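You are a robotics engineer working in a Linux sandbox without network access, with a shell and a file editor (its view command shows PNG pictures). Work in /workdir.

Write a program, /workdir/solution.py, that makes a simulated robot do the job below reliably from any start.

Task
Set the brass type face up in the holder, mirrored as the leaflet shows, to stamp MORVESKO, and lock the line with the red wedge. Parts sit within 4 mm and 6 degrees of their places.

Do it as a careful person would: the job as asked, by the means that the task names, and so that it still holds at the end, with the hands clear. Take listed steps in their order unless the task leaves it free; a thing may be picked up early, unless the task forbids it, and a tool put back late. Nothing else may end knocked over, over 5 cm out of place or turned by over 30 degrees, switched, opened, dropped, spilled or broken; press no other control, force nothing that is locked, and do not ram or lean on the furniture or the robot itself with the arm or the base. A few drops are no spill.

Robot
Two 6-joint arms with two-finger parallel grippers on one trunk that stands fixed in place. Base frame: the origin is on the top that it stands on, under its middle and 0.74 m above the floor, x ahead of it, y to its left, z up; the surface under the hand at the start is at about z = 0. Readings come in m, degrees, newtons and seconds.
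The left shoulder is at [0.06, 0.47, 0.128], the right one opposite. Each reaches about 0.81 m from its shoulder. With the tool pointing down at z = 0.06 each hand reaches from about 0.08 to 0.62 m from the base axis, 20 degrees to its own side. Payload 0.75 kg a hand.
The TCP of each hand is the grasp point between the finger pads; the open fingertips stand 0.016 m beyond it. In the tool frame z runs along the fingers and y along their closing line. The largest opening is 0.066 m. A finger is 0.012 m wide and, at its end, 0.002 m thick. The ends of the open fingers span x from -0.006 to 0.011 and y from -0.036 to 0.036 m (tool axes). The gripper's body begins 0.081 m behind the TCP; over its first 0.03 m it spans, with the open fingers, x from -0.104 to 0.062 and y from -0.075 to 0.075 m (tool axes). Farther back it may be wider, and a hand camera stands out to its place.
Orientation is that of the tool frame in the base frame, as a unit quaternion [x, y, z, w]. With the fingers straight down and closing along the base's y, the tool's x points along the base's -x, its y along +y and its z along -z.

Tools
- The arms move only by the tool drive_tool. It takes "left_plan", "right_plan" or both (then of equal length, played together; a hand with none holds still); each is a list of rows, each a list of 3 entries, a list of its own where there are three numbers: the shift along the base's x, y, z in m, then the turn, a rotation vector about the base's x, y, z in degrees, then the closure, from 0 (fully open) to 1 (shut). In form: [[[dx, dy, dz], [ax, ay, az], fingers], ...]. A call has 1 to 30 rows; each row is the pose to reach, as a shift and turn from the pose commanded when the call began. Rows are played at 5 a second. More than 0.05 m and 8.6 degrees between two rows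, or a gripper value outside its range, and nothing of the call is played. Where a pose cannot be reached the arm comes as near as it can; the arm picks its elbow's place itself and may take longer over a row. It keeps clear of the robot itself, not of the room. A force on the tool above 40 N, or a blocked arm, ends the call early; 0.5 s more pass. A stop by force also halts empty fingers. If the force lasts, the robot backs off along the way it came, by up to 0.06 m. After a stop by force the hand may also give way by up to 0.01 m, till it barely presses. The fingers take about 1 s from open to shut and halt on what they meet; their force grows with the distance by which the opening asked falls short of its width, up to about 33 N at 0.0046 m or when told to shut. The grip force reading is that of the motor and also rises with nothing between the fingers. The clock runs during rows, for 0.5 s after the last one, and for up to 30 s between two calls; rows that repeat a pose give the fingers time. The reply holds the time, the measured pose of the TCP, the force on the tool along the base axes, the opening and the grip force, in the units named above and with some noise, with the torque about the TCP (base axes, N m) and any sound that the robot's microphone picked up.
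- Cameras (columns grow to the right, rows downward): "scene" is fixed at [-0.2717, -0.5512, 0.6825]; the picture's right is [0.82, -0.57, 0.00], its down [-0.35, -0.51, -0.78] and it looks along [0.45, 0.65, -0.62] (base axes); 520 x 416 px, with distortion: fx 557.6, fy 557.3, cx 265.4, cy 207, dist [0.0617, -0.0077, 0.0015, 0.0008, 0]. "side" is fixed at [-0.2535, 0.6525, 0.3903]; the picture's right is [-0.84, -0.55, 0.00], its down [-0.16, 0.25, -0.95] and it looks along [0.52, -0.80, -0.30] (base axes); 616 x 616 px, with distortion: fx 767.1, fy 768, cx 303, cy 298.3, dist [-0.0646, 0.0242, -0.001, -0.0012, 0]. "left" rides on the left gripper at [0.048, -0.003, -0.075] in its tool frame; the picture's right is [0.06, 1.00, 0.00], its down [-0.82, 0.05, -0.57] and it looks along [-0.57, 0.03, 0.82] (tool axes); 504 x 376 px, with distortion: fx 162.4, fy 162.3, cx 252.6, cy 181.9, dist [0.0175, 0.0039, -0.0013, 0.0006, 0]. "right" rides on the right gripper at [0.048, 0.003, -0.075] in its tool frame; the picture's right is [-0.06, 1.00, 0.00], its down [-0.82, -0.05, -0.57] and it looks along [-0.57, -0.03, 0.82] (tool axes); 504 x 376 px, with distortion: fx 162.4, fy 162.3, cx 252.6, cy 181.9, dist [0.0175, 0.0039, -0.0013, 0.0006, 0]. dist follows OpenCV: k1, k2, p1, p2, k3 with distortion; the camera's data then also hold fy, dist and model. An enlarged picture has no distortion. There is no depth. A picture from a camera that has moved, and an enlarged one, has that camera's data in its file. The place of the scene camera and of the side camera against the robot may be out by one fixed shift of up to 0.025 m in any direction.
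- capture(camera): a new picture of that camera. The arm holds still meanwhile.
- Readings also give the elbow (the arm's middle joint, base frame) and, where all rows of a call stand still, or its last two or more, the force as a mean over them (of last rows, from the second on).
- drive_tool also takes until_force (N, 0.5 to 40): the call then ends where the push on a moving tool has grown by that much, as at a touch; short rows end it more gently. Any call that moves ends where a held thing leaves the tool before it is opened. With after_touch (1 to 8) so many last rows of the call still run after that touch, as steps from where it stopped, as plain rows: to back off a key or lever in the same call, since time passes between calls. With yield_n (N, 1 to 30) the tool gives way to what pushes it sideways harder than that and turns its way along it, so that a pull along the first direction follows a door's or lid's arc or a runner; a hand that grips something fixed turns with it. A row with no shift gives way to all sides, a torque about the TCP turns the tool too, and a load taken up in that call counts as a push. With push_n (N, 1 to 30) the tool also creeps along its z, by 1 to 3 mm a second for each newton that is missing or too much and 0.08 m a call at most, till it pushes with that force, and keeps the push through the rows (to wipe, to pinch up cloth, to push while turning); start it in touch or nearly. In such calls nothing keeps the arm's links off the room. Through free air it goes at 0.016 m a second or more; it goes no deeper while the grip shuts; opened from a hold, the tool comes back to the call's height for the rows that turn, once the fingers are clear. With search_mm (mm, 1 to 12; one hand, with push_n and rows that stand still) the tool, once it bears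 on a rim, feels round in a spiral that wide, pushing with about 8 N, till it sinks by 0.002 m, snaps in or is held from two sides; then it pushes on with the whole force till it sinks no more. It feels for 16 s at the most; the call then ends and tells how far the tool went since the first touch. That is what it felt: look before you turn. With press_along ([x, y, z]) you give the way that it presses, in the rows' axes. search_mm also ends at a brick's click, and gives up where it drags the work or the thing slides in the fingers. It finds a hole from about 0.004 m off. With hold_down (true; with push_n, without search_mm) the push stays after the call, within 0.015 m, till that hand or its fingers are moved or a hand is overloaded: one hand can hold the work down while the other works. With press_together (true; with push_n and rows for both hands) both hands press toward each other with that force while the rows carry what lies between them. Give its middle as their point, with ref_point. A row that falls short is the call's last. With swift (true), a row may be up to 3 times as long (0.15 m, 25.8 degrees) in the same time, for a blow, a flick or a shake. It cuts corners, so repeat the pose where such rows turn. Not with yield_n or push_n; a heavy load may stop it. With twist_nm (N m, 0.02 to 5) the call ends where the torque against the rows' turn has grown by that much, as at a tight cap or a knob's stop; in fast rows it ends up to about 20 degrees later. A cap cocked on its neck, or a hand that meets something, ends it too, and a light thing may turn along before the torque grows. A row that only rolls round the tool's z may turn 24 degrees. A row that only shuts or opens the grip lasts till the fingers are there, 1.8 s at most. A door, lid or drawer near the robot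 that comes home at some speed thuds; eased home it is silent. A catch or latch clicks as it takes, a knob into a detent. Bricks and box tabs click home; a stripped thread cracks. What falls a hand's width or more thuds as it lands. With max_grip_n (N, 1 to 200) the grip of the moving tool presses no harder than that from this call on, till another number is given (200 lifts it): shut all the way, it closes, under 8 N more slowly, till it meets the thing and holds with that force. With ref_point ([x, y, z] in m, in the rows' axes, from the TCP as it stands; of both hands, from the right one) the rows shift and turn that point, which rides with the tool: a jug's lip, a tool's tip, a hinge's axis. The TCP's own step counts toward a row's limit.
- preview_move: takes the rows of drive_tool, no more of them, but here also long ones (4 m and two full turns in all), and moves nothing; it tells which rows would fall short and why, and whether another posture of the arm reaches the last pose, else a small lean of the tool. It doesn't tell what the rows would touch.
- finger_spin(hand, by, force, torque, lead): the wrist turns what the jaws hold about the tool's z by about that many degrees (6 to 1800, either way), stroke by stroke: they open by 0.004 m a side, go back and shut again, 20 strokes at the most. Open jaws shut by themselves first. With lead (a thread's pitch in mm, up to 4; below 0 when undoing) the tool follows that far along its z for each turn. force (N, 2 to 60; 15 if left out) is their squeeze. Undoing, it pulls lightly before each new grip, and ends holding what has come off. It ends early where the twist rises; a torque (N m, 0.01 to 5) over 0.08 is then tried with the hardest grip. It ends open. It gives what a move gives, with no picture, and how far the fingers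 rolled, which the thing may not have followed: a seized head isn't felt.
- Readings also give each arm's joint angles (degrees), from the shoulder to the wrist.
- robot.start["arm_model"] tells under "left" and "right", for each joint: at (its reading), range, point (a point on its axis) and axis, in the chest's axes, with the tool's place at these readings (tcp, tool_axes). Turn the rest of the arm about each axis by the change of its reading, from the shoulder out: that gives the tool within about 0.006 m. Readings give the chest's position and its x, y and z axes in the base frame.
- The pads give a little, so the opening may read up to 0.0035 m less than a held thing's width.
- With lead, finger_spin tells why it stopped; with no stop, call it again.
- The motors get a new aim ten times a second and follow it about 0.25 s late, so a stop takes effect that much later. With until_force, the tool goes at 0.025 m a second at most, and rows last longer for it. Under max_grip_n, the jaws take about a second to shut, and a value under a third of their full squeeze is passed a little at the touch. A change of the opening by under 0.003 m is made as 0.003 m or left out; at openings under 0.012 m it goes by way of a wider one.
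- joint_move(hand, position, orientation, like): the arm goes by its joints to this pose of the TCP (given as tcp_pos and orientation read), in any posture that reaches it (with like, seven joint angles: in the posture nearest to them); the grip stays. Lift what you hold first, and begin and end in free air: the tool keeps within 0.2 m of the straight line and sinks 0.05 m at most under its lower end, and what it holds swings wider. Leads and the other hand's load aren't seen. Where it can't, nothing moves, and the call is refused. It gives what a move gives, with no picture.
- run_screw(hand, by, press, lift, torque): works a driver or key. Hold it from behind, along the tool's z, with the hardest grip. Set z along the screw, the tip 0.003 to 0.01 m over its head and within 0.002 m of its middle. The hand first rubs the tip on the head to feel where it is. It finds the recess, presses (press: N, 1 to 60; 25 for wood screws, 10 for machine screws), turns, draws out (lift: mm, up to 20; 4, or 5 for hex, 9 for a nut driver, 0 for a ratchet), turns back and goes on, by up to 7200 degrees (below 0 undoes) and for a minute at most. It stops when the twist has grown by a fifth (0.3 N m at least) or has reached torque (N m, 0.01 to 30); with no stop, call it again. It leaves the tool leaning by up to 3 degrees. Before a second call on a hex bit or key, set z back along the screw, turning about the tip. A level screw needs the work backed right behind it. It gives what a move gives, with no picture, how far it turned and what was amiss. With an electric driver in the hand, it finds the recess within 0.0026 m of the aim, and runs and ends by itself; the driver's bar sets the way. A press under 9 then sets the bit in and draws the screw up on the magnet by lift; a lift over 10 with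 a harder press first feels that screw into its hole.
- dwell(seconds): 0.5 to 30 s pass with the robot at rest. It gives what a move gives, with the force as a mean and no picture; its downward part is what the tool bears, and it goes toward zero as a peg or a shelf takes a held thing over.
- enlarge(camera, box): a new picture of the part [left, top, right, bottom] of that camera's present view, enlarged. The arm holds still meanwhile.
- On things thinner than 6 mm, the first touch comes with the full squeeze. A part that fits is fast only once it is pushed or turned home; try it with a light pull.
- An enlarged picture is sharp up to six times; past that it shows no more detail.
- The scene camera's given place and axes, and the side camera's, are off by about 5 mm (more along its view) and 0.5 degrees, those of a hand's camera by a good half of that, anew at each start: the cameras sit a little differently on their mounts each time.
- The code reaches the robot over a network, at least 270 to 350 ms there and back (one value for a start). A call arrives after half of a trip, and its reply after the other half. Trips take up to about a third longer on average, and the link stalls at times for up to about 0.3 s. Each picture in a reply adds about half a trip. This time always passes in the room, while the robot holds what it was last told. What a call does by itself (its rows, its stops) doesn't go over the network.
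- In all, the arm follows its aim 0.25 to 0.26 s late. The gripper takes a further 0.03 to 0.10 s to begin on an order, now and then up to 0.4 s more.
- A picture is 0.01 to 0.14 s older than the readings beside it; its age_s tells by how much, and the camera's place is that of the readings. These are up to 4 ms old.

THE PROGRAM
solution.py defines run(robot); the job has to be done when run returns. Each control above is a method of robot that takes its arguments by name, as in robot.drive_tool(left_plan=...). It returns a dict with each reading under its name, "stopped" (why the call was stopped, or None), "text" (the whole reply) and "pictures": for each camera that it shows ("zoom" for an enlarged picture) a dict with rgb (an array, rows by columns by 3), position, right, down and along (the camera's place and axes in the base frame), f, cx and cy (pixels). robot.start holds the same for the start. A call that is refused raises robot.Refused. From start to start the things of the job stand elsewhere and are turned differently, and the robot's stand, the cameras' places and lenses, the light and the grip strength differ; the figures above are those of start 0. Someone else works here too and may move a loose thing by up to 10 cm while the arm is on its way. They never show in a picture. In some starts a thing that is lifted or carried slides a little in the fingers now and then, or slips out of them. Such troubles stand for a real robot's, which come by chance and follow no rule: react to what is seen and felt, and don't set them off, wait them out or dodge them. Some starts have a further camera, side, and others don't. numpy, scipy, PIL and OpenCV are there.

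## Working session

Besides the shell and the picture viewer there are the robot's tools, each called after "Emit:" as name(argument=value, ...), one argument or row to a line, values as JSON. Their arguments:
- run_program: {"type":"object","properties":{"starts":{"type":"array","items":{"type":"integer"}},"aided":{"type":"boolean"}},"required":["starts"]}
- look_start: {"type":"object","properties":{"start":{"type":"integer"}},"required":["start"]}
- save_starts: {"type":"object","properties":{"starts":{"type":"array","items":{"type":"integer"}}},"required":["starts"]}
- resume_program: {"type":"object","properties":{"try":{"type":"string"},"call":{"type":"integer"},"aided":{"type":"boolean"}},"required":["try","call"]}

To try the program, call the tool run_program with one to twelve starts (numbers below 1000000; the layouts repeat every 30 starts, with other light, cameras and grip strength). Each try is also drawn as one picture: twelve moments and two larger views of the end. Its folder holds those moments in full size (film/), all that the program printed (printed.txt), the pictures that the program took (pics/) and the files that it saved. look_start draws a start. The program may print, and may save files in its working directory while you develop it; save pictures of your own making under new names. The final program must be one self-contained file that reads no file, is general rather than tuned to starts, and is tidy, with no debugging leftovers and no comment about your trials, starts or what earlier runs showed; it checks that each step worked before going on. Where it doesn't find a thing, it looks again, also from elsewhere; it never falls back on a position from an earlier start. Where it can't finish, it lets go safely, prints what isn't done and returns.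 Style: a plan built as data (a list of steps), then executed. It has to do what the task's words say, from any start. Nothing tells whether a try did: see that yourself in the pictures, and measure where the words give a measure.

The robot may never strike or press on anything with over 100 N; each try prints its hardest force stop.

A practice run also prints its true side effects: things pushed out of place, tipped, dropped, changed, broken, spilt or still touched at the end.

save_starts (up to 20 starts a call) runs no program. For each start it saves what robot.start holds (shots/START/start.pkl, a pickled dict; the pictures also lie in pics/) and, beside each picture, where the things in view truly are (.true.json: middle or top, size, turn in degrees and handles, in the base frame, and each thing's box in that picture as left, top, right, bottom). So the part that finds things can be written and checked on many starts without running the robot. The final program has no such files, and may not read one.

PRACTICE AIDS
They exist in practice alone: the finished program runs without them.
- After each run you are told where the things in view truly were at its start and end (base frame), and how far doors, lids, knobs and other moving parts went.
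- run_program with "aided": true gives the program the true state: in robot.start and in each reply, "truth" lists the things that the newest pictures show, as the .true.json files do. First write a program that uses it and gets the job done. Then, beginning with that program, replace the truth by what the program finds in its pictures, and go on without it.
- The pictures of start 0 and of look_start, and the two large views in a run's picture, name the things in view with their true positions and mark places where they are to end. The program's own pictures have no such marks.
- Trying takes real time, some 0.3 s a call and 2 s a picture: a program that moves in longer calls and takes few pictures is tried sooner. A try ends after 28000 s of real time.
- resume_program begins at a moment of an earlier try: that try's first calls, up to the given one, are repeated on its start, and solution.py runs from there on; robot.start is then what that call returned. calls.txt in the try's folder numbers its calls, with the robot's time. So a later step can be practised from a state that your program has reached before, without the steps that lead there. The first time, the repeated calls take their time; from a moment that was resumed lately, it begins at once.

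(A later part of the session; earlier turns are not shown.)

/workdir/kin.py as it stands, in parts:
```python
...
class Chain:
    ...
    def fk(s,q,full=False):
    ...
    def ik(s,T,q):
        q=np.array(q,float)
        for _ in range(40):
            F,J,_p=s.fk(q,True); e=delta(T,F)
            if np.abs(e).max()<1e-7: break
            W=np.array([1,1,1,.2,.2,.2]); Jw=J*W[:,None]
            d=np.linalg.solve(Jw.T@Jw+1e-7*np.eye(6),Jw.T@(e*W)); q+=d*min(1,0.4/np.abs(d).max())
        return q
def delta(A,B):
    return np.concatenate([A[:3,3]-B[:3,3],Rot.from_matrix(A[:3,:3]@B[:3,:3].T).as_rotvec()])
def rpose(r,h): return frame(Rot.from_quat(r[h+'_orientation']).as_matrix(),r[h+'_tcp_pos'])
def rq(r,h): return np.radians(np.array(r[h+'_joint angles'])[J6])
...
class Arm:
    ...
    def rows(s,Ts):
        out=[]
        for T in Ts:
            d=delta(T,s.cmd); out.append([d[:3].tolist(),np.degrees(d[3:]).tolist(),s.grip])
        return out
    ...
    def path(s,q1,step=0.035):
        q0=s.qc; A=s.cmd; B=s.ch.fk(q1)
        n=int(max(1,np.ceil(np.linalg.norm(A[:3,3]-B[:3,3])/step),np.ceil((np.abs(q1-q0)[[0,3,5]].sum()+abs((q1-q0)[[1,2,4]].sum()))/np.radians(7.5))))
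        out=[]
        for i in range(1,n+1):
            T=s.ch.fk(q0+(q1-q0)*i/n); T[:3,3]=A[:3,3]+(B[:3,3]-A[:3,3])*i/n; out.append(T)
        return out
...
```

Emit:
run_program(
  starts=[2,3,5,14],
  aided=true,
)

```text
start 2: the program ran to its end; ended at 289 s after 143 calls; force stops 0; side effects: none; picture: runs/005_start2/film.png
truly, at the start (base frame, m): brass type middle [0.234, 0.275, 0.024], turned -46.0 degrees; brass type middle [0.368, 0.218, 0.024], turned 65.0 degrees; brass type middle [0.386, 0.078, 0.024], turned -98.0 degrees; brass type middle [0.13, -0.167, 0.009], turned -80.0 degrees; brass type middle [0.368, 0.143, 0.024], turned -139.0 degrees; brass type middle [0.285, -0.316, 0.024], turned -111.0 degrees; brass type middle [0.381, -0.047, 0.024], turned -112.0 degrees; brass type middle [0.37, -0.17, 0.024], turned -141.0 degrees; locking wedge middle [0.312, -0.358, 0.022], turned -97.0 degrees; spare type middle [0.288, 0.216, 0.024], turned -90.0 degrees; spare type middle [0.218, 0.164, 0.024], turned -90.0 degrees; foil type leaflet middle [0.554, 0.055, 0.133], turned -88.0 degrees; foil type holder middle [0.274, -0.028, 0.024], turned -90.0 degrees; foil type board middle [0.276, -0.028, 0.01], turned -90.0 degrees; spare type middle [0.218, -0.168, 0.024], turned -90.0 degrees
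truly, at the end (base frame, m): brass type middle [0.234, 0.275, 0.024], turned -46.0 degrees; brass type middle [0.368, 0.218, 0.024], turned 65.0 degrees; brass type middle [0.386, 0.078, 0.024], turned -98.0 degrees; brass type middle [0.13, -0.167, 0.009], turned -80.0 degrees; brass type middle [0.368, 0.143, 0.024], turned -139.0 degrees; brass type middle [0.285, -0.316, 0.024], turned -111.0 degrees; brass type middle [0.381, -0.047, 0.024], turned -112.0 degrees; brass type middle [0.37, -0.17, 0.024], turned -141.0 degrees; locking wedge middle [0.312, -0.358, 0.022], turned -97.0 degrees; spare type middle [0.288, 0.216, 0.024], turned -90.0 degrees; spare type middle [0.218, -0.168, 0.024], turned -90.0 degrees; spare type middle [0.218, 0.164, 0.024], turned -90.0 degrees; foil type holder middle [0.274, -0.028, 0.024], turned -90.0 degrees; foil type board middle [0.276, -0.028, 0.01], turned -90.0 degrees; foil type leaflet middle [0.554, 0.055, 0.133], turned -88.0 degrees

start 3: the program ran to its end; ended at 288 s after 146 calls; force stops 0; side effects: none; picture: runs/005_start3/film.png
truly, at the start (base frame, m): brass type middle [0.279, 0.142, 0.024], turned 146.0 degrees; brass type middle [0.218, 0.242, 0.024], turned -45.0 degrees; brass type middle [0.427, -0.017, 0.024], turned -39.0 degrees; brass type middle [0.329, -0.229, 0.024], turned -112.0 degrees; brass type middle [0.333, 0.18, 0.024], turned -105.0 degrees; brass type middle [0.208, -0.083, 0.024], turned -111.0 degrees; brass type middle [0.375, 0.197, 0.024], turned 88.0 degrees; brass type middle [0.373, -0.184, 0.024], turned -13.0 degrees; locking wedge middle [0.236, -0.295, 0.022], turned 61.0 degrees; spare type middle [0.268, -0.118, 0.024], turned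 -90.0 degrees; foil type holder middle [0.324, 0.022, 0.024], turned -90.0 degrees; foil type board middle [0.326, 0.022, 0.01], turned -90.0 degrees; spare type middle [0.268, 0.214, 0.024], turned -90.0 degrees; spare type middle [0.338, 0.266, 0.024], turned -90.0 degrees; foil type leaflet middle [0.587, 0.095, 0.133], turned -90.0 degrees
truly, at the end (base frame, m): brass type middle [0.279, 0.142, 0.024], turned 146.0 degrees; brass type middle [0.218, 0.242, 0.024], turned -45.0 degrees; brass type middle [0.427, -0.017, 0.024], turned -39.0 degrees; brass type middle [0.329, -0.229, 0.024], turned -112.0 degrees; brass type middle [0.333, 0.18, 0.024], turned -105.0 degrees; brass type middle [0.208, -0.083, 0.024], turned -111.0 degrees; brass type middle [0.375, 0.197, 0.024], turned 88.0 degrees; brass type middle [0.373, -0.184, 0.024], turned -13.0 degrees; locking wedge middle [0.236, -0.295, 0.022], turned 61.0 degrees; spare type middle [0.338, 0.266, 0.024], turned -90.0 degrees; spare type middle [0.268, 0.214, 0.024], turned -90.0 degrees; spare type middle [0.268, -0.118, 0.024], turned -90.0 degrees; foil type holder middle [0.324, 0.022, 0.024], turned -90.0 degrees; foil type board middle [0.326, 0.022, 0.01], turned -90.0 degrees; foil type leaflet middle [0.587, 0.095, 0.133], turned -90.0 degrees

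start 5: the program ran to its end; ended at 291 s after 142 calls; force stops 0; side effects: none; picture: runs/005_start5/film.png
truly, at the start (base frame, m): brass type middle [0.384, 0.202, 0.024], turned -122.0 degrees; brass type middle [0.248, 0.224, 0.024], turned -123.0 degrees; brass type middle [0.427, -0.141, 0.024], turned 3.0 degrees; brass type middle [0.232, -0.362, 0.024], turned 101.0 degrees; brass type middle [0.422, 0.016, 0.024], turned -116.0 degrees; brass type middle [0.391, -0.352, 0.024], turned 143.0 degrees; brass type middle [0.412, 0.073, 0.024], turned -17.0 degrees; brass type middle [0.382, -0.257, 0.024], turned -37.0 degrees; locking wedge middle [0.4, -0.314, 0.022], turned -158.0 degrees; spare type middle [0.338, 0.166, 0.024], turned -90.0 degrees; spare type middle [0.268, 0.114, 0.024], turned -90.0 degrees; spare type middle [0.268, -0.218, 0.024], turned -90.0 degrees; foil type holder middle [0.324, -0.078, 0.024], turned -90.0 degrees; foil type board middle [0.326, -0.078, 0.01], turned -90.0 degrees; foil type leaflet middle [0.579, -0.023, 0.133], turned -92.0 degrees
truly, at the end (base frame, m): brass type middle [0.384, 0.202, 0.024], turned -122.0 degrees; brass type middle [0.248, 0.224, 0.024], turned -123.0 degrees; brass type middle [0.427, -0.141, 0.024], turned 3.0 degrees; brass type middle [0.232, -0.362, 0.024], turned 101.0 degrees; brass type middle [0.422, 0.016, 0.024], turned -116.0 degrees; brass type middle [0.391, -0.352, 0.024], turned 143.0 degrees; brass type middle [0.412, 0.073, 0.024], turned -17.0 degrees; brass type middle [0.382, -0.257, 0.024], turned -37.0 degrees; locking wedge middle [0.4, -0.314, 0.022], turned -158.0 degrees; spare type middle [0.268, -0.218, 0.024], turned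 -90.0 degrees; spare type middle [0.338, 0.166, 0.024], turned -90.0 degrees; spare type middle [0.268, 0.114, 0.024], turned -90.0 degrees; foil type holder middle [0.324, -0.078, 0.024], turned -90.0 degrees; foil type board middle [0.326, -0.078, 0.01], turned -90.0 degrees

start 14: the program ran to its end; ended at 256 s after 143 calls; force stops 0; side effects: none; picture: runs/005_start14/film.png
truly, at the start (base frame, m): brass type middle [0.143, 0.089, 0.024], turned -166.0 degrees; brass type middle [0.236, 0.26, 0.024], turned -10.0 degrees; brass type middle [0.305, -0.178, 0.024], turned 58.0 degrees; brass type middle [0.225, -0.268, 0.024], turned -13.0 degrees; brass type middle [0.279, 0.138, 0.024], turned -156.0 degrees; brass type middle [0.198, -0.345, 0.024], turned -14.0 degrees; brass type middle [0.277, 0.178, 0.024], turned 109.0 degrees; brass type middle [0.248, -0.197, 0.024], turned -38.0 degrees; locking wedge middle [0.126, -0.341, 0.022], turned 106.0 degrees; spare type middle [0.238, 0.216, 0.024], turned -90.0 degrees; foil type leaflet middle [0.489, -0.053, 0.133], turned -95.0 degrees; spare type middle [0.168, 0.164, 0.024], turned -90.0 degrees; spare type middle [0.168, -0.168, 0.024], turned -90.0 degrees; foil type board middle [0.226, -0.028, 0.01], turned -90.0 degrees; foil type holder middle [0.224, -0.028, 0.024], turned -90.0 degrees
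truly, at the end (base frame, m): brass type middle [0.143, 0.089, 0.024], turned -166.0 degrees; brass type middle [0.236, 0.26, 0.024], turned -10.0 degrees; brass type middle [0.305, -0.178, 0.024], turned 58.0 degrees; brass type middle [0.225, -0.268, 0.024], turned -13.0 degrees; brass type middle [0.279, 0.138, 0.024], turned -156.0 degrees; brass type middle [0.198, -0.345, 0.024], turned -14.0 degrees; brass type middle [0.277, 0.178, 0.024], turned 109.0 degrees; brass type middle [0.248, -0.197, 0.024], turned -38.0 degrees; locking wedge middle [0.126, -0.341, 0.022], turned 106.0 degrees; spare type middle [0.238, 0.216, 0.024], turned -90.0 degrees; spare type middle [0.168, -0.168, 0.024], turned -90.0 degrees; spare type middle [0.168, 0.164, 0.024], turned -90.0 degrees; foil type holder middle [0.224, -0.028, 0.024], turned -90.0 degrees; foil type board middle [0.226, -0.028, 0.01], turned -90.0 degrees; foil type leaflet middle [0.489, -0.053, 0.133], turned -95.0 degrees; beeswax tin middle [0.556, 0.532, 0.025], turned -75.0 degrees
 m and 5.0 degrees)"]
!! None ["left hand out of reach, approached as far as the arm can: row 1 (row 1: the arm would meet the robot's body; short by 0.003 m and 1.0 degrees)"]
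!! None ["left hand out of reach, approached as far as the arm can: row 1 (row 1: the arm would meet the robot's body; short by 0.007 m and 1.0 degrees)"]
!! None ["left hand out of reach, approached as far as the arm can: row 1 (row 1: the arm would meet the robot's body; short by 0.01 m and 1.0 degrees)"]
!! None ["left hand out of reach, approached as far as the arm can: row 1 (row 1: the arm would meet the robot's body; short by 0.014 m and 2.0 degrees)"]
!! None ["left hand out of reach, approached as far as the arm can: row 1 (row 1: the arm would meet the robot's body; short by 0.018 m and 2.0 degrees)"]
!! None ["left hand out of reach, approached as far as the arm can: row 1 (row 1: the arm would meet the robot's body; short by 0.022 m and 3.0 degrees)"]
!! None ["left hand out of reach, approached as far as the arm can: row 1 (row 1: the arm would meet the robot's body; short by 0.018 m and 2.0 degrees)"]
!! None ["left hand out of reach, approached as far as the arm can: row 1 (row 1: the arm would meet the robot's body; short by 0.013 m and 2.0 degrees)"]
!! None ["left hand out of reach, approached as far as the arm can: row 1 (row 1: the arm would meet the robot's body; short by 0.01 m and 1.0 degrees)"]
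!! None ["left hand out of reach, approached as far as the arm can: row 1 (row 1: the arm would meet the robot's body; short by 0.007 m and 1.0 degrees)"]
!! None ["left hand out of reach, approached as far as the arm can: row 1 (row 1: the arm would meet the robot's body; short by 0.016 m and 2.0 degrees)"]
!! None ["left hand out of reach, approached as far as the arm can: row 1 (row 1: the arm would meet the robot's body; short by 0.02 m and 2.0 degrees)"]
!! None ["left hand out of reach, approached as far as the arm can: row 1 (row 1: the arm would meet the robot's body; short by 0.017 m and 3.0 degrees)"]
!! None ["left hand out of reach, approached as far as the arm can: row 1 (row 1: the arm would meet the robot's body; short by 0.014 m and 2.0 degrees)"]
!! None ["left hand out of reach, approached as far as the arm can: row 1 (row 1: the arm would meet the robot's body; short by 0.016 m and 1.0 degrees)"]
!! None ["right hand out of reach, approached as far as the arm can: row 4 (row 4: the arm would meet the robot's body; short by 0.016 m and 1.0 degrees)"]
```

```bash
ls /workdir/runs
```

```text
003_start0
004_start0
005_start14
005_start2
005_start3
005_start5
```

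```bash
cd /workdir; for s in 2 3 5 14; do echo $s; cut -c1-150 runs/005_start$s/printed.txt | head -4; done; cat > tmp/t4.py <<'E'
import sys; sys.path.insert(0,'/workdir')
from kin import *
import pickle
np.set_printoptions(precision=2,suppress=True,linewidth=200)
for s,hands,full in ((5,['left'],1),(5,['right'],0),(3,['left','right'],0),(2,['left','right'],0)):
  L=pickle.load(open(f'runs/005_start{s}/log.pkl','rb'))
  for h in hands:
    ch=Chain(L[0][2],h); rows=[];mode=None; F=[]
    for j,(n,k,o) in enumerate(L):
        if n=='note' and k[1]==h:
            if k[0] in('tri','dither'): mode=k[0]
            if k[0]=='c':
                o=L[j-1][2]; q=ch.ik(rpose(o,h),rq(o,h)); rows.append((mode,np.degrees(k[2]),np.degrees(k[2]-q),np.array(o[h+'_force'])))
    print(s,h,rows[0][1])
    tri=np.array([r[2] for r in rows if r[0]=='tri'])
    if full:
        for r in rows: print(r[0],r[1]-rows[0][1],r[2],r[3])
    else:
        print(' up',tri[4:6].mean(0),'down',tri[14:18].mean(0),'up',tri[-2:].mean(0))
        d=np.array([r[2] for r in rows if r[0]=='dither'])
        print(' dither mean',d[::2].mean(0),'sd',d[::2].std(0),' creep',np.abs(d[1::2]-d[::2]).max(0))
E
python3 tmp/t4.py
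```

```text
2
3
5
14
!! None ["left hand out of reach, approached as far as the arm can: row 5 (row 5: the arm would meet the robot's body; short by 0.005 m and 5.0 degree
!! None ["left hand out of reach, approached as far as the arm can: row 1 (row 1: the arm would meet the robot's body; short by 0.003 m and 1.0 degree
!! None ["left hand out of reach, approached as far as the arm can: row 1 (row 1: the arm would meet the robot's body; short by 0.007 m and 1.0 degree
!! None ["left hand out of reach, approached as far as the arm can: row 1 (row 1: the arm would meet the robot's body; short by 0.01 m and 1.0 degrees
5 left [ 68.74  63.27  12.88   0.4  104.3   -1.15]
tri [0. 0. 0. 0. 0. 0.] [ 0.43  1.69 -3.68 -0.96  1.21  0.25] [-0.5  1.5  0.8]
tri [ 0.24  0.4  -0.4   0.4   0.4   0.4 ] [ 0.55  1.59 -6.   -1.01  2.94  0.5 ] [  3.4 -11.   -0.9]
tri [ 0.48  0.8  -0.8   0.8   0.8   0.8 ] [ 0.54  2.8  -5.84 -0.89  2.44  0.14] [-3.2  8.5 -0.2]
tri [ 0.72  1.2  -1.2   1.2   1.2   1.2 ] [ 0.41  3.33 -7.   -0.73  3.36  0.24] [ 0.9 -2.7  1.5]
tri [ 0.96  1.59 -1.58  1.6   1.59  1.6 ] [ 0.59  2.97 -6.1  -0.96  2.95  0.33] [-3.3  6.3 -0.5]
tri [ 1.2   1.64 -1.28  2.    1.64  1.98] [ 0.47  1.62 -5.96 -0.68  2.83  0.43] [ 4.  -8.7 -0.5]
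tri [ 0.96  1.59 -1.58  1.6   1.59  1.6 ] [ 0.23  2.82 -5.81 -1.18  2.55  0.07] [-0.3  0.7  1.3]
tri [ 0.72  1.2  -1.2   1.2   1.2   1.2 ] [ 0.15  1.92 -6.21 -1.08  2.7  -0.03] [ 1.8 -4.4 -1.3]
tri [ 0.48  0.8  -0.8   0.8   0.8   0.8 ] [ 0.19 -0.08 -1.08 -1.17 -0.37 -0.27] [-1.8  4.9 -0.2]
tri [ 0.24  0.4  -0.4   0.4   0.4   0.4 ] [ 0.19  0.47 -3.27 -1.17  1.17 -0.12] [-0.4  1.4 -1.9]
tri [ 0.  0. -0.  0.  0.  0.] [ 0.25 -0.94 -0.56 -1.37  0.15 -0.2 ] [ 0.9 -3.3 -3.1]
tri [-0.24 -0.4   0.4  -0.4  -0.4  -0.4 ] [ 0.24  0.28 -3.2  -1.23  1.52 -0.21] [ 1.4 -1.9 -2.1]
tri [-0.48 -0.8   0.8  -0.8  -0.8  -0.8 ] [ 0.24  2.22 -6.48 -1.13  2.96 -0.25] [-1.9  4.4 -1.9]
tri [-0.72 -1.2   1.2  -1.2  -1.2  -1.2 ] [ 0.18 -0.46 -0.39 -1.11 -0.85  0.09] [-0.9  0.2  0. ]
tri [-0.96 -1.6   1.6  -1.6  -1.6  -1.6 ] [ 0.27 -0.84 -1.64 -1.33  0.    0.06] [ 1.9 -3.1 -4.1]
tri [-1.2 -2.   2.  -2.  -2.  -2. ] [ 0.28 -2.36  2.06 -1.3  -1.48  0.02] [-0.3 -0.6 -1. ]
tri [-1.44 -2.4   2.4  -2.4  -2.4  -2.4 ] [ 0.17 -1.8   0.59 -1.11 -0.92 -0.13] [ 1.5 -1.8 -2.9]
tri [-1.68 -2.8   2.8  -2.8  -2.8  -2.8 ] [ 0.27 -1.62 -0.33 -1.19 -0.5  -0.07] [ 0.4 -2.3 -3.4]
tri [-1.44 -2.4   2.4  -2.4  -2.4  -2.4 ] [ 0.54 -0.12  0.41 -0.89 -0.52  0.36] [-1.9  3.7  1.1]
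tri [-1.2 -2.   2.  -2.  -2.  -2. ] [ 0.46  2.12 -4.91 -0.68  2.65  0.52] [-0.3  0.1 -0.3]
tri [-0.96 -1.6   1.6  -1.6  -1.6  -1.6 ] [ 0.48 -1.65  2.92 -0.95 -2.08  0.44] [-1.4  5.1  0.9]
tri [-0.72 -1.2   1.2  -1.2  -1.2  -1.2 ] [ 0.55 -2.14  1.61 -0.84 -1.2   0.17] [ 2.  -4.1 -4.3]
tri [-0.48 -0.8   0.8  -0.8  -0.8  -0.8 ] [ 0.55  2.08 -4.23 -1.02  1.87  0.31] [-3.   7.   0.1]
tri [-0.24 -0.4   0.4  -0.4  -0.4  -0.4 ] [ 0.55  2.73 -5.36 -0.81  2.47  0.44] [-1.7  7.8 -0.6]
dither [ 0.05  0.04  1.07 -0.84 -0.97 -0.12] [ 0.33  1.69 -6.25 -1.01  3.    0.02] [ 1.9 -4.3 -2.1]
dither [ 0.05  0.04  1.07 -0.84 -0.97 -0.12] [ 0.32  1.7  -6.05 -1.01  2.79  0.  ] [ 0.1  0.6 -2.3]
dither [ 0.37  0.53 -0.3  -0.44  0.39 -0.55] [ 0.36  2.97 -7.2  -1.    3.41  0.04] [-1.5  5.4 -1.6]
dither [ 0.37  0.53 -0.3  -0.44  0.39 -0.55] [ 0.35  2.74 -6.66 -1.    3.09  0.03] [-1.5  3.9 -1. ]
dither [-0.06 -1.35  0.75  0.44  0.25  0.37] [ 0.43  1.54 -5.83 -1.07  2.56  0.2 ] [  4.5 -12.1  -0.5]
dither [-0.06 -1.35  0.75  0.44  0.25  0.37] [ 0.39  1.64 -6.09 -0.98  2.66  0.18] [  4.2 -10.7  -1.2]
dither [ 0.08 -0.91  0.94 -0.98  0.26 -1.27] [ 0.38  1.81 -4.78 -0.98  2.01  0.13] [-2.4  5.2 -0.9]
dither [ 0.08 -0.91  0.94 -0.98  0.26 -1.27] [ 0.33  1.82 -4.2  -0.88  1.76  0.11] [-2.2  6.4 -0.4]
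dither [ 0.41 -1.07  0.15 -0.77 -0.02 -1.04] [ 0.38  1.91 -3.89 -1.25  1.6   0.18] [-2.3  6.7 -0.1]
dither [ 0.41 -1.07  0.15 -0.77 -0.02 -1.04] [ 0.38  1.73 -3.54 -1.25  1.42  0.18] [-2.9  5.7  0.3]
5 right [61.4  21.84 87.81  0.39 70.8  -8.5 ]
 up [ 0.51  0.52 -0.81 -0.54  0.09  0.78] down [ 0.24 -1.16  0.25 -1.09 -0.46  0.52] up [ 0.53  0.58 -0.85 -0.66 -0.04  0.78]
 dither mean [ 0.4  -0.4  -0.29 -0.81 -0.22  0.75] sd [0.06 0.1  0.14 0.13 0.21 0.1 ]  creep [0.03 0.05 0.14 0.11 0.12 0.07]
3 left [64.51 31.4  72.06  0.4  76.99 -5.37]
 up [ 0.41  0.67 -1.5  -0.53  0.67  0.54] down [ 0.29 -1.27 -0.12 -1.08 -0.24  0.46] up [ 0.45  0.55 -1.23 -0.52  0.38  0.62]
 dither mean [ 0.26 -0.37 -0.9  -0.74  0.28  0.5 ] sd [0.03 0.13 0.12 0.12 0.09 0.08]  creep [0.02 0.05 0.14 0.06 0.14 0.04]
3 right [66.55 40.65 55.8   0.4  83.99 -3.33]
 up [ 0.54  0.76 -1.19 -0.85  0.22  0.49] down [ 0.16 -1.37  0.05 -1.07 -0.66  0.17] up [ 0.56  0.41 -0.57 -0.83 -0.21  0.73]
 dither mean [ 0.36 -0.25 -0.65 -1.04 -0.22  0.44] sd [0.02 0.25 0.14 0.07 0.18 0.09]  creep [0.03 0.07 0.26 0.06 0.19 0.03]
2 left [71.79 37.51 61.42  0.41 81.51  1.91]
 up [ 0.38  0.93 -1.43 -0.79  0.2   0.49] down [ 0.18 -1.34  0.02 -1.17 -0.5   0.34] up [ 0.37  0.61 -1.08 -0.6   0.21  0.48]
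 dither mean [ 0.37 -0.23 -0.6  -0.86 -0.09  0.44] sd [0.04 0.29 0.2  0.03 0.2  0.08]  creep [0.07 0.11 0.19 0.09 0.21 0.17]
2 right [69.66 26.45 80.34  0.41 73.65 -0.24]
 up [ 0.58  0.7  -1.09 -0.74  0.09  0.86] down [ 0.28 -0.94 -0.07 -1.27 -0.64  0.6 ] up [ 0.67  0.79 -1.03 -0.71  0.02  1.07]
 dither mean [ 0.39 -0.07 -0.79 -0.9  -0.09  0.66] sd [0.03 0.13 0.2  0.1  0.12 0.08]  creep [0.01 0.08 0.08 0.03 0.11 0.01]
```

```bash
cd /workdir; cat > tmp/t5.py <<'E'
import sys; sys.path.insert(0,'/workdir')
from kin import *
import pickle
np.set_printoptions(precision=2,suppress=True,linewidth=200)
for s,hands in ((2,['right']),(3,['left'])):
  L=pickle.load(open(f'runs/005_start{s}/log.pkl','rb'))
  for h in hands:
    ch=Chain(L[0][2],h); mode=None
    for j,(n,k,o) in enumerate(L):
        if n=='note' and k[1]==h:
            if k[0] in('tri','dither'): mode=k[0]
            if k[0]=='c' and (s==2 or mode=='dither'):
                o=L[j-1][2]; e=delta(rpose(o,h),ch.fk(k[2]))
                print(mode,o['t'],np.degrees(k[2]-rq(o,h)),e[:3]*1000,np.degrees(e[3:]),np.array(o[h+'_force']),np.array(o[h+'_ft_torque']))
E
python3 tmp/t5.py
```

```text
tri 223.8 [ 0.56  0.65 -0.96 -0.79 -0.15  0.86] [-0.2  -4.84  0.59] [-0.17  0.89  0.16] [-2.5 -7.7 -1.3] [ 0.1  -0.13  0.01]
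tri 224.9 [ 0.7   0.75 -1.06 -0.89 -0.05  0.86] [ 0.92 -5.16  0.97] [ 0.01  0.9  -0.08] [-3.2 -7.4 -0.7] [ 0.12 -0.15  0.06]
tri 226.0 [ 0.64  0.75 -1.16 -0.89  0.15  1.06] [ 0.86 -4.95  0.45] [0.09 0.85 0.03] [-2.7 -9.3 -0.8] [ 0.16 -0.16 -0.04]
tri 227.1 [ 0.58  0.85 -1.06 -0.59 -0.15  0.66] [ 0.81 -5.63  1.32] [-0.17  0.7  -0.11] [-2.3 -8.2 -0.9] [ 0.1  -0.11  0.07]
tri 228.2 [ 0.62  0.85 -1.26 -0.69  0.15  0.96] [ 0.88 -5.18  0.78] [0.03 0.72 0.21] [-2.6 -9.  -0.4] [ 0.08 -0.11  0.05]
tri 229.4 [ 0.56  0.75 -1.16 -0.69  0.15  0.66] [ 0.46 -4.61  0.43] [-0.01  0.85 -0.1 ] [-2.8 -8.3 -0.9] [ 0.13 -0.17  0.02]
tri 230.5 [ 0.22  0.15 -0.46 -0.99 -0.55  0.26] [-2.32 -3.08 -0.32] [-0.47  1.21 -0.36] [-0.6 -2.   0.5] [-0.12  0.16 -0.01]
tri 231.5 [ 0.18 -0.25 -0.66 -1.09  0.05  0.36] [-3.89 -2.03 -4.88] [-0.46  1.33 -0.05] [3.3 7.7 0.5] [-0.14  0.12 -0.02]
tri 232.6 [ 0.24 -0.55 -0.56 -1.19 -0.15  0.16] [-3.24 -2.35 -7.45] [-0.78  1.5  -0.37] [ 2.9 10.  -0.9] [-0.15  0.1  -0.07]
tri 233.8 [ 0.3  -0.85 -0.26 -1.29 -0.55  0.46] [-2.78 -2.36 -8.43] [-1.    1.74 -0.16] [ 2.8  7.5 -2. ] [0.14 0.02 0.  ]
tri 234.9 [ 0.16 -0.55 -0.56 -1.09 -0.15  0.46] [-3.9  -2.54 -7.51] [-0.81  1.42  0.07] [ 3.5 11.6 -0.5] [-0.12  0.15 -0.06]
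tri 236.1 [ 0.32 -0.75 -0.36 -1.39 -0.55  0.56] [-3.3 -3.1 -8. ] [-1.    1.82 -0.2 ] [ 3.9  8.8 -1.5] [ 0.06  0.05 -0.05]
tri 237.2 [ 0.28 -0.45 -0.46 -1.29 -0.35  0.76] [-3.09 -2.94 -6.4 ] [-0.78  1.66  0.03] [ 3.9 10.4 -0.3] [-0.13  0.12 -0.07]
tri 238.3 [ 0.24 -0.55 -0.36 -0.99 -0.55  0.36] [-2.76 -2.56 -6.4 ] [-0.99  1.34 -0.19] [ 3.2 10.1 -1. ] [-0.07  0.1  -0.03]
tri 239.4 [ 0.3  -0.75 -0.26 -1.19 -0.75  0.66] [-3.31 -3.15 -7.71] [-1.16  1.74  0.03] [ 3.4 11.6 -0.6] [-0.16  0.15 -0.02]
tri 240.6 [ 0.16 -0.85 -0.16 -1.09 -0.65  0.56] [-3.14 -2.43 -7.73] [-1.18  1.55  0.06] [ 3.2 10.1 -0.2] [-0.19  0.11 -0.02]
tri 241.7 [ 0.32 -1.05 -0.06 -1.29 -0.75  0.36] [-3.16 -1.89 -8.85] [-1.2   1.77 -0.29] [ 2.1  6.  -1.9] [ 0.12  0.01 -0.06]
tri 242.8 [ 0.48 -0.85 -0.16 -1.49 -0.35  0.76] [-2.25 -1.92 -8.28] [-0.83  1.85 -0.09] [ 3.9  9.6 -0.1] [-0.16  0.12 -0.08]
tri 243.9 [ 0.72 -0.45 -0.66 -0.99  0.05  1.16] [ 0.64 -3.59 -6.85] [-0.62  1.34  0.2 ] [ 1.2  3.  -3. ] [ 0.18 -0.11  0.03]
tri 245.1 [ 0.76 -0.05 -1.06 -0.99  0.25  0.96] [ 0.86 -5.03 -5.13] [-0.34  1.16 -0.08] [ 0.7  1.6 -2.3] [ 0.04 -0.1   0.05]
tri 246.2 [ 0.7   0.45 -1.26 -0.69  0.05  1.16] [ 0.79 -6.65 -3.01] [-0.56  0.9   0.19] [-1.9 -2.8 -1.5] [ 0.13 -0.15  0.04]
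tri 247.3 [ 0.74  0.85 -1.56 -0.59  0.25  0.96] [ 0.94 -6.96 -1.  ] [-0.28  0.72  0.07] [-1.6 -6.5 -1.9] [ 0.12 -0.13  0.06]
tri 248.4 [ 0.68  0.85 -1.06 -0.69 -0.05  1.16] [ 1.51 -5.74  1.4 ] [-0.02  0.79  0.19] [-3.3 -7.7 -1.2] [ 0.13 -0.14  0.01]
tri 249.5 [ 0.62  0.75 -1.06 -0.69  0.15  0.96] [ 1.  -4.9  1.3] [0.11 0.64 0.21] [-2.7 -8.  -2.6] [ 0.08 -0.13  0.02]
dither 252.8 [ 0.37  0.02 -0.98 -0.81 -0.08  0.65] [-1.23 -4.44 -4.38] [-0.55  1.02  0.02] [2.9 6.3 0.2] [-0.2   0.02  0.07]
dither 255.7 [ 0.37  0.12 -0.98 -0.81  0.02  0.65] [-1.33 -4.54 -4.28] [-0.55  1.02  0.02] [ 1.7  5.4 -0.4] [-0.18  0.01  0.08]
dither 261.4 [ 0.4  -0.1  -0.81 -0.9   0.2   0.68] [-1.3  -3.46 -4.75] [-0.44  1.12 -0.  ] [2.5 8.2 0.6] [-0.09 -0.04  0.  ]
dither 264.3 [ 0.4   0.   -0.91 -0.9   0.2   0.68] [-1.4  -3.66 -4.55] [-0.44  1.12 -0.  ] [ 0.9  4.2 -1. ] [ 0.03 -0.08  0.04]
dither 267.6 [ 0.41 -0.07 -0.66 -0.81 -0.13  0.68] [-1.14 -3.23 -3.44] [-0.43  1.05  0.1 ] [ 0.4  1.8 -1.1] [ 0.16 -0.13  0.02]
dither 270.4 [ 0.41 -0.07 -0.66 -0.91 -0.13  0.68] [-1.24 -3.33 -3.44] [-0.43  1.05  0.1 ] [ 1.1  0.4 -0.6] [ 0.13 -0.09 -0.01]
dither 276.2 [ 0.4  -0.28 -0.6  -1.08 -0.31  0.75] [-1.43 -3.95 -5.21] [-0.71  1.37  0.02] [ 0.3 -0.4 -2.4] [0.23 0.   0.  ]
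dither 279.0 [ 0.4  -0.18 -0.6  -1.08 -0.41  0.75] [-1.43 -3.85 -4.71] [-0.71  1.37  0.02] [ 1.3  1.2 -1.1] [ 0.03 -0.03  0.  ]
dither 282.3 [ 0.36  0.12 -1.16 -0.81 -0.13  0.47] [-1.71 -5.72 -4.65] [-0.79  1.16 -0.11] [ 0.7  0.1 -1.1] [ 0.05  0.02 -0.02]
dither 285.2 [ 0.36  0.12 -1.06 -0.81 -0.13  0.47] [-1.71 -5.42 -4.15] [-0.63  1.13 -0.11] [-1.3 -0.4 -2. ] [ 0.06  0.04 -0.01]
dither 114.5 [ 0.26 -0.26 -0.77 -0.64  0.32  0.51] [-1.68  2.85 -6.49] [ 0.43  0.92 -0.08] [ 2.  -4.1 -0.4] [0.13 0.07 0.03]
dither 117.3 [ 0.26 -0.26 -0.77 -0.64  0.32  0.51] [-1.68  2.85 -6.39] [ 0.43  0.92 -0.08] [ 1.1 -2.5 -0.9] [ 0.1  -0.01 -0.01]
dither 123.0 [ 0.28 -0.27 -1.04 -0.94  0.27  0.57] [-2.35  3.65 -7.61] [ 0.51  1.24 -0.09] [-1.5  0.3 -1.9] [-0.13 -0.13  0.04]
dither 125.8 [ 0.28 -0.27 -1.04 -0.94  0.27  0.57] [-2.25  3.45 -7.21] [ 0.51  1.24 -0.09] [-0.4  0.4 -0.4] [ 0.04 -0.07 -0.01]
dither 129.1 [ 0.25 -0.65 -0.79 -0.56  0.04  0.5 ] [-1.73  3.38 -8.98] [ 0.88  1.08 -0.01] [ 2.2 -0.8 -1.6] [ 0.11 -0.02 -0.01]
dither 131.9 [ 0.25 -0.55 -0.69 -0.66  0.04  0.5 ] [-1.63  3.18 -8.48] [ 0.81  0.98 -0.01] [ 0.4 -2.5 -0.5] [ 0.07 -0.03  0.01]
dither 137.6 [ 0.29 -0.31 -0.9  -0.68  0.25  0.55] [-1.55  3.13 -7.6 ] [ 0.56  1.02 -0.02] [-2.2  4.2 -3.2] [-0.19 -0.17  0.02]
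dither 140.4 [ 0.29 -0.31 -0.8  -0.68  0.25  0.55] [-1.55  2.93 -6.9 ] [ 0.56  1.02 -0.02] [-2.3  2.6 -2.3] [-0.15 -0.1  -0.04]
dither 143.7 [ 0.32 -0.47 -0.69 -0.87  0.17  0.48] [-1.55  2.56 -7.8 ] [ 0.48  1.15 -0.07] [ 1.7 -2.5 -1.1] [-0.01 -0.02 -0.04]
dither 146.4 [ 0.32 -0.47 -0.69 -0.87  0.17  0.48] [-1.55  2.56 -7.5 ] [ 0.48  1.15 -0.07] [ 1.9 -1.8 -0.9] [-0.05  0.02 -0.02]
```

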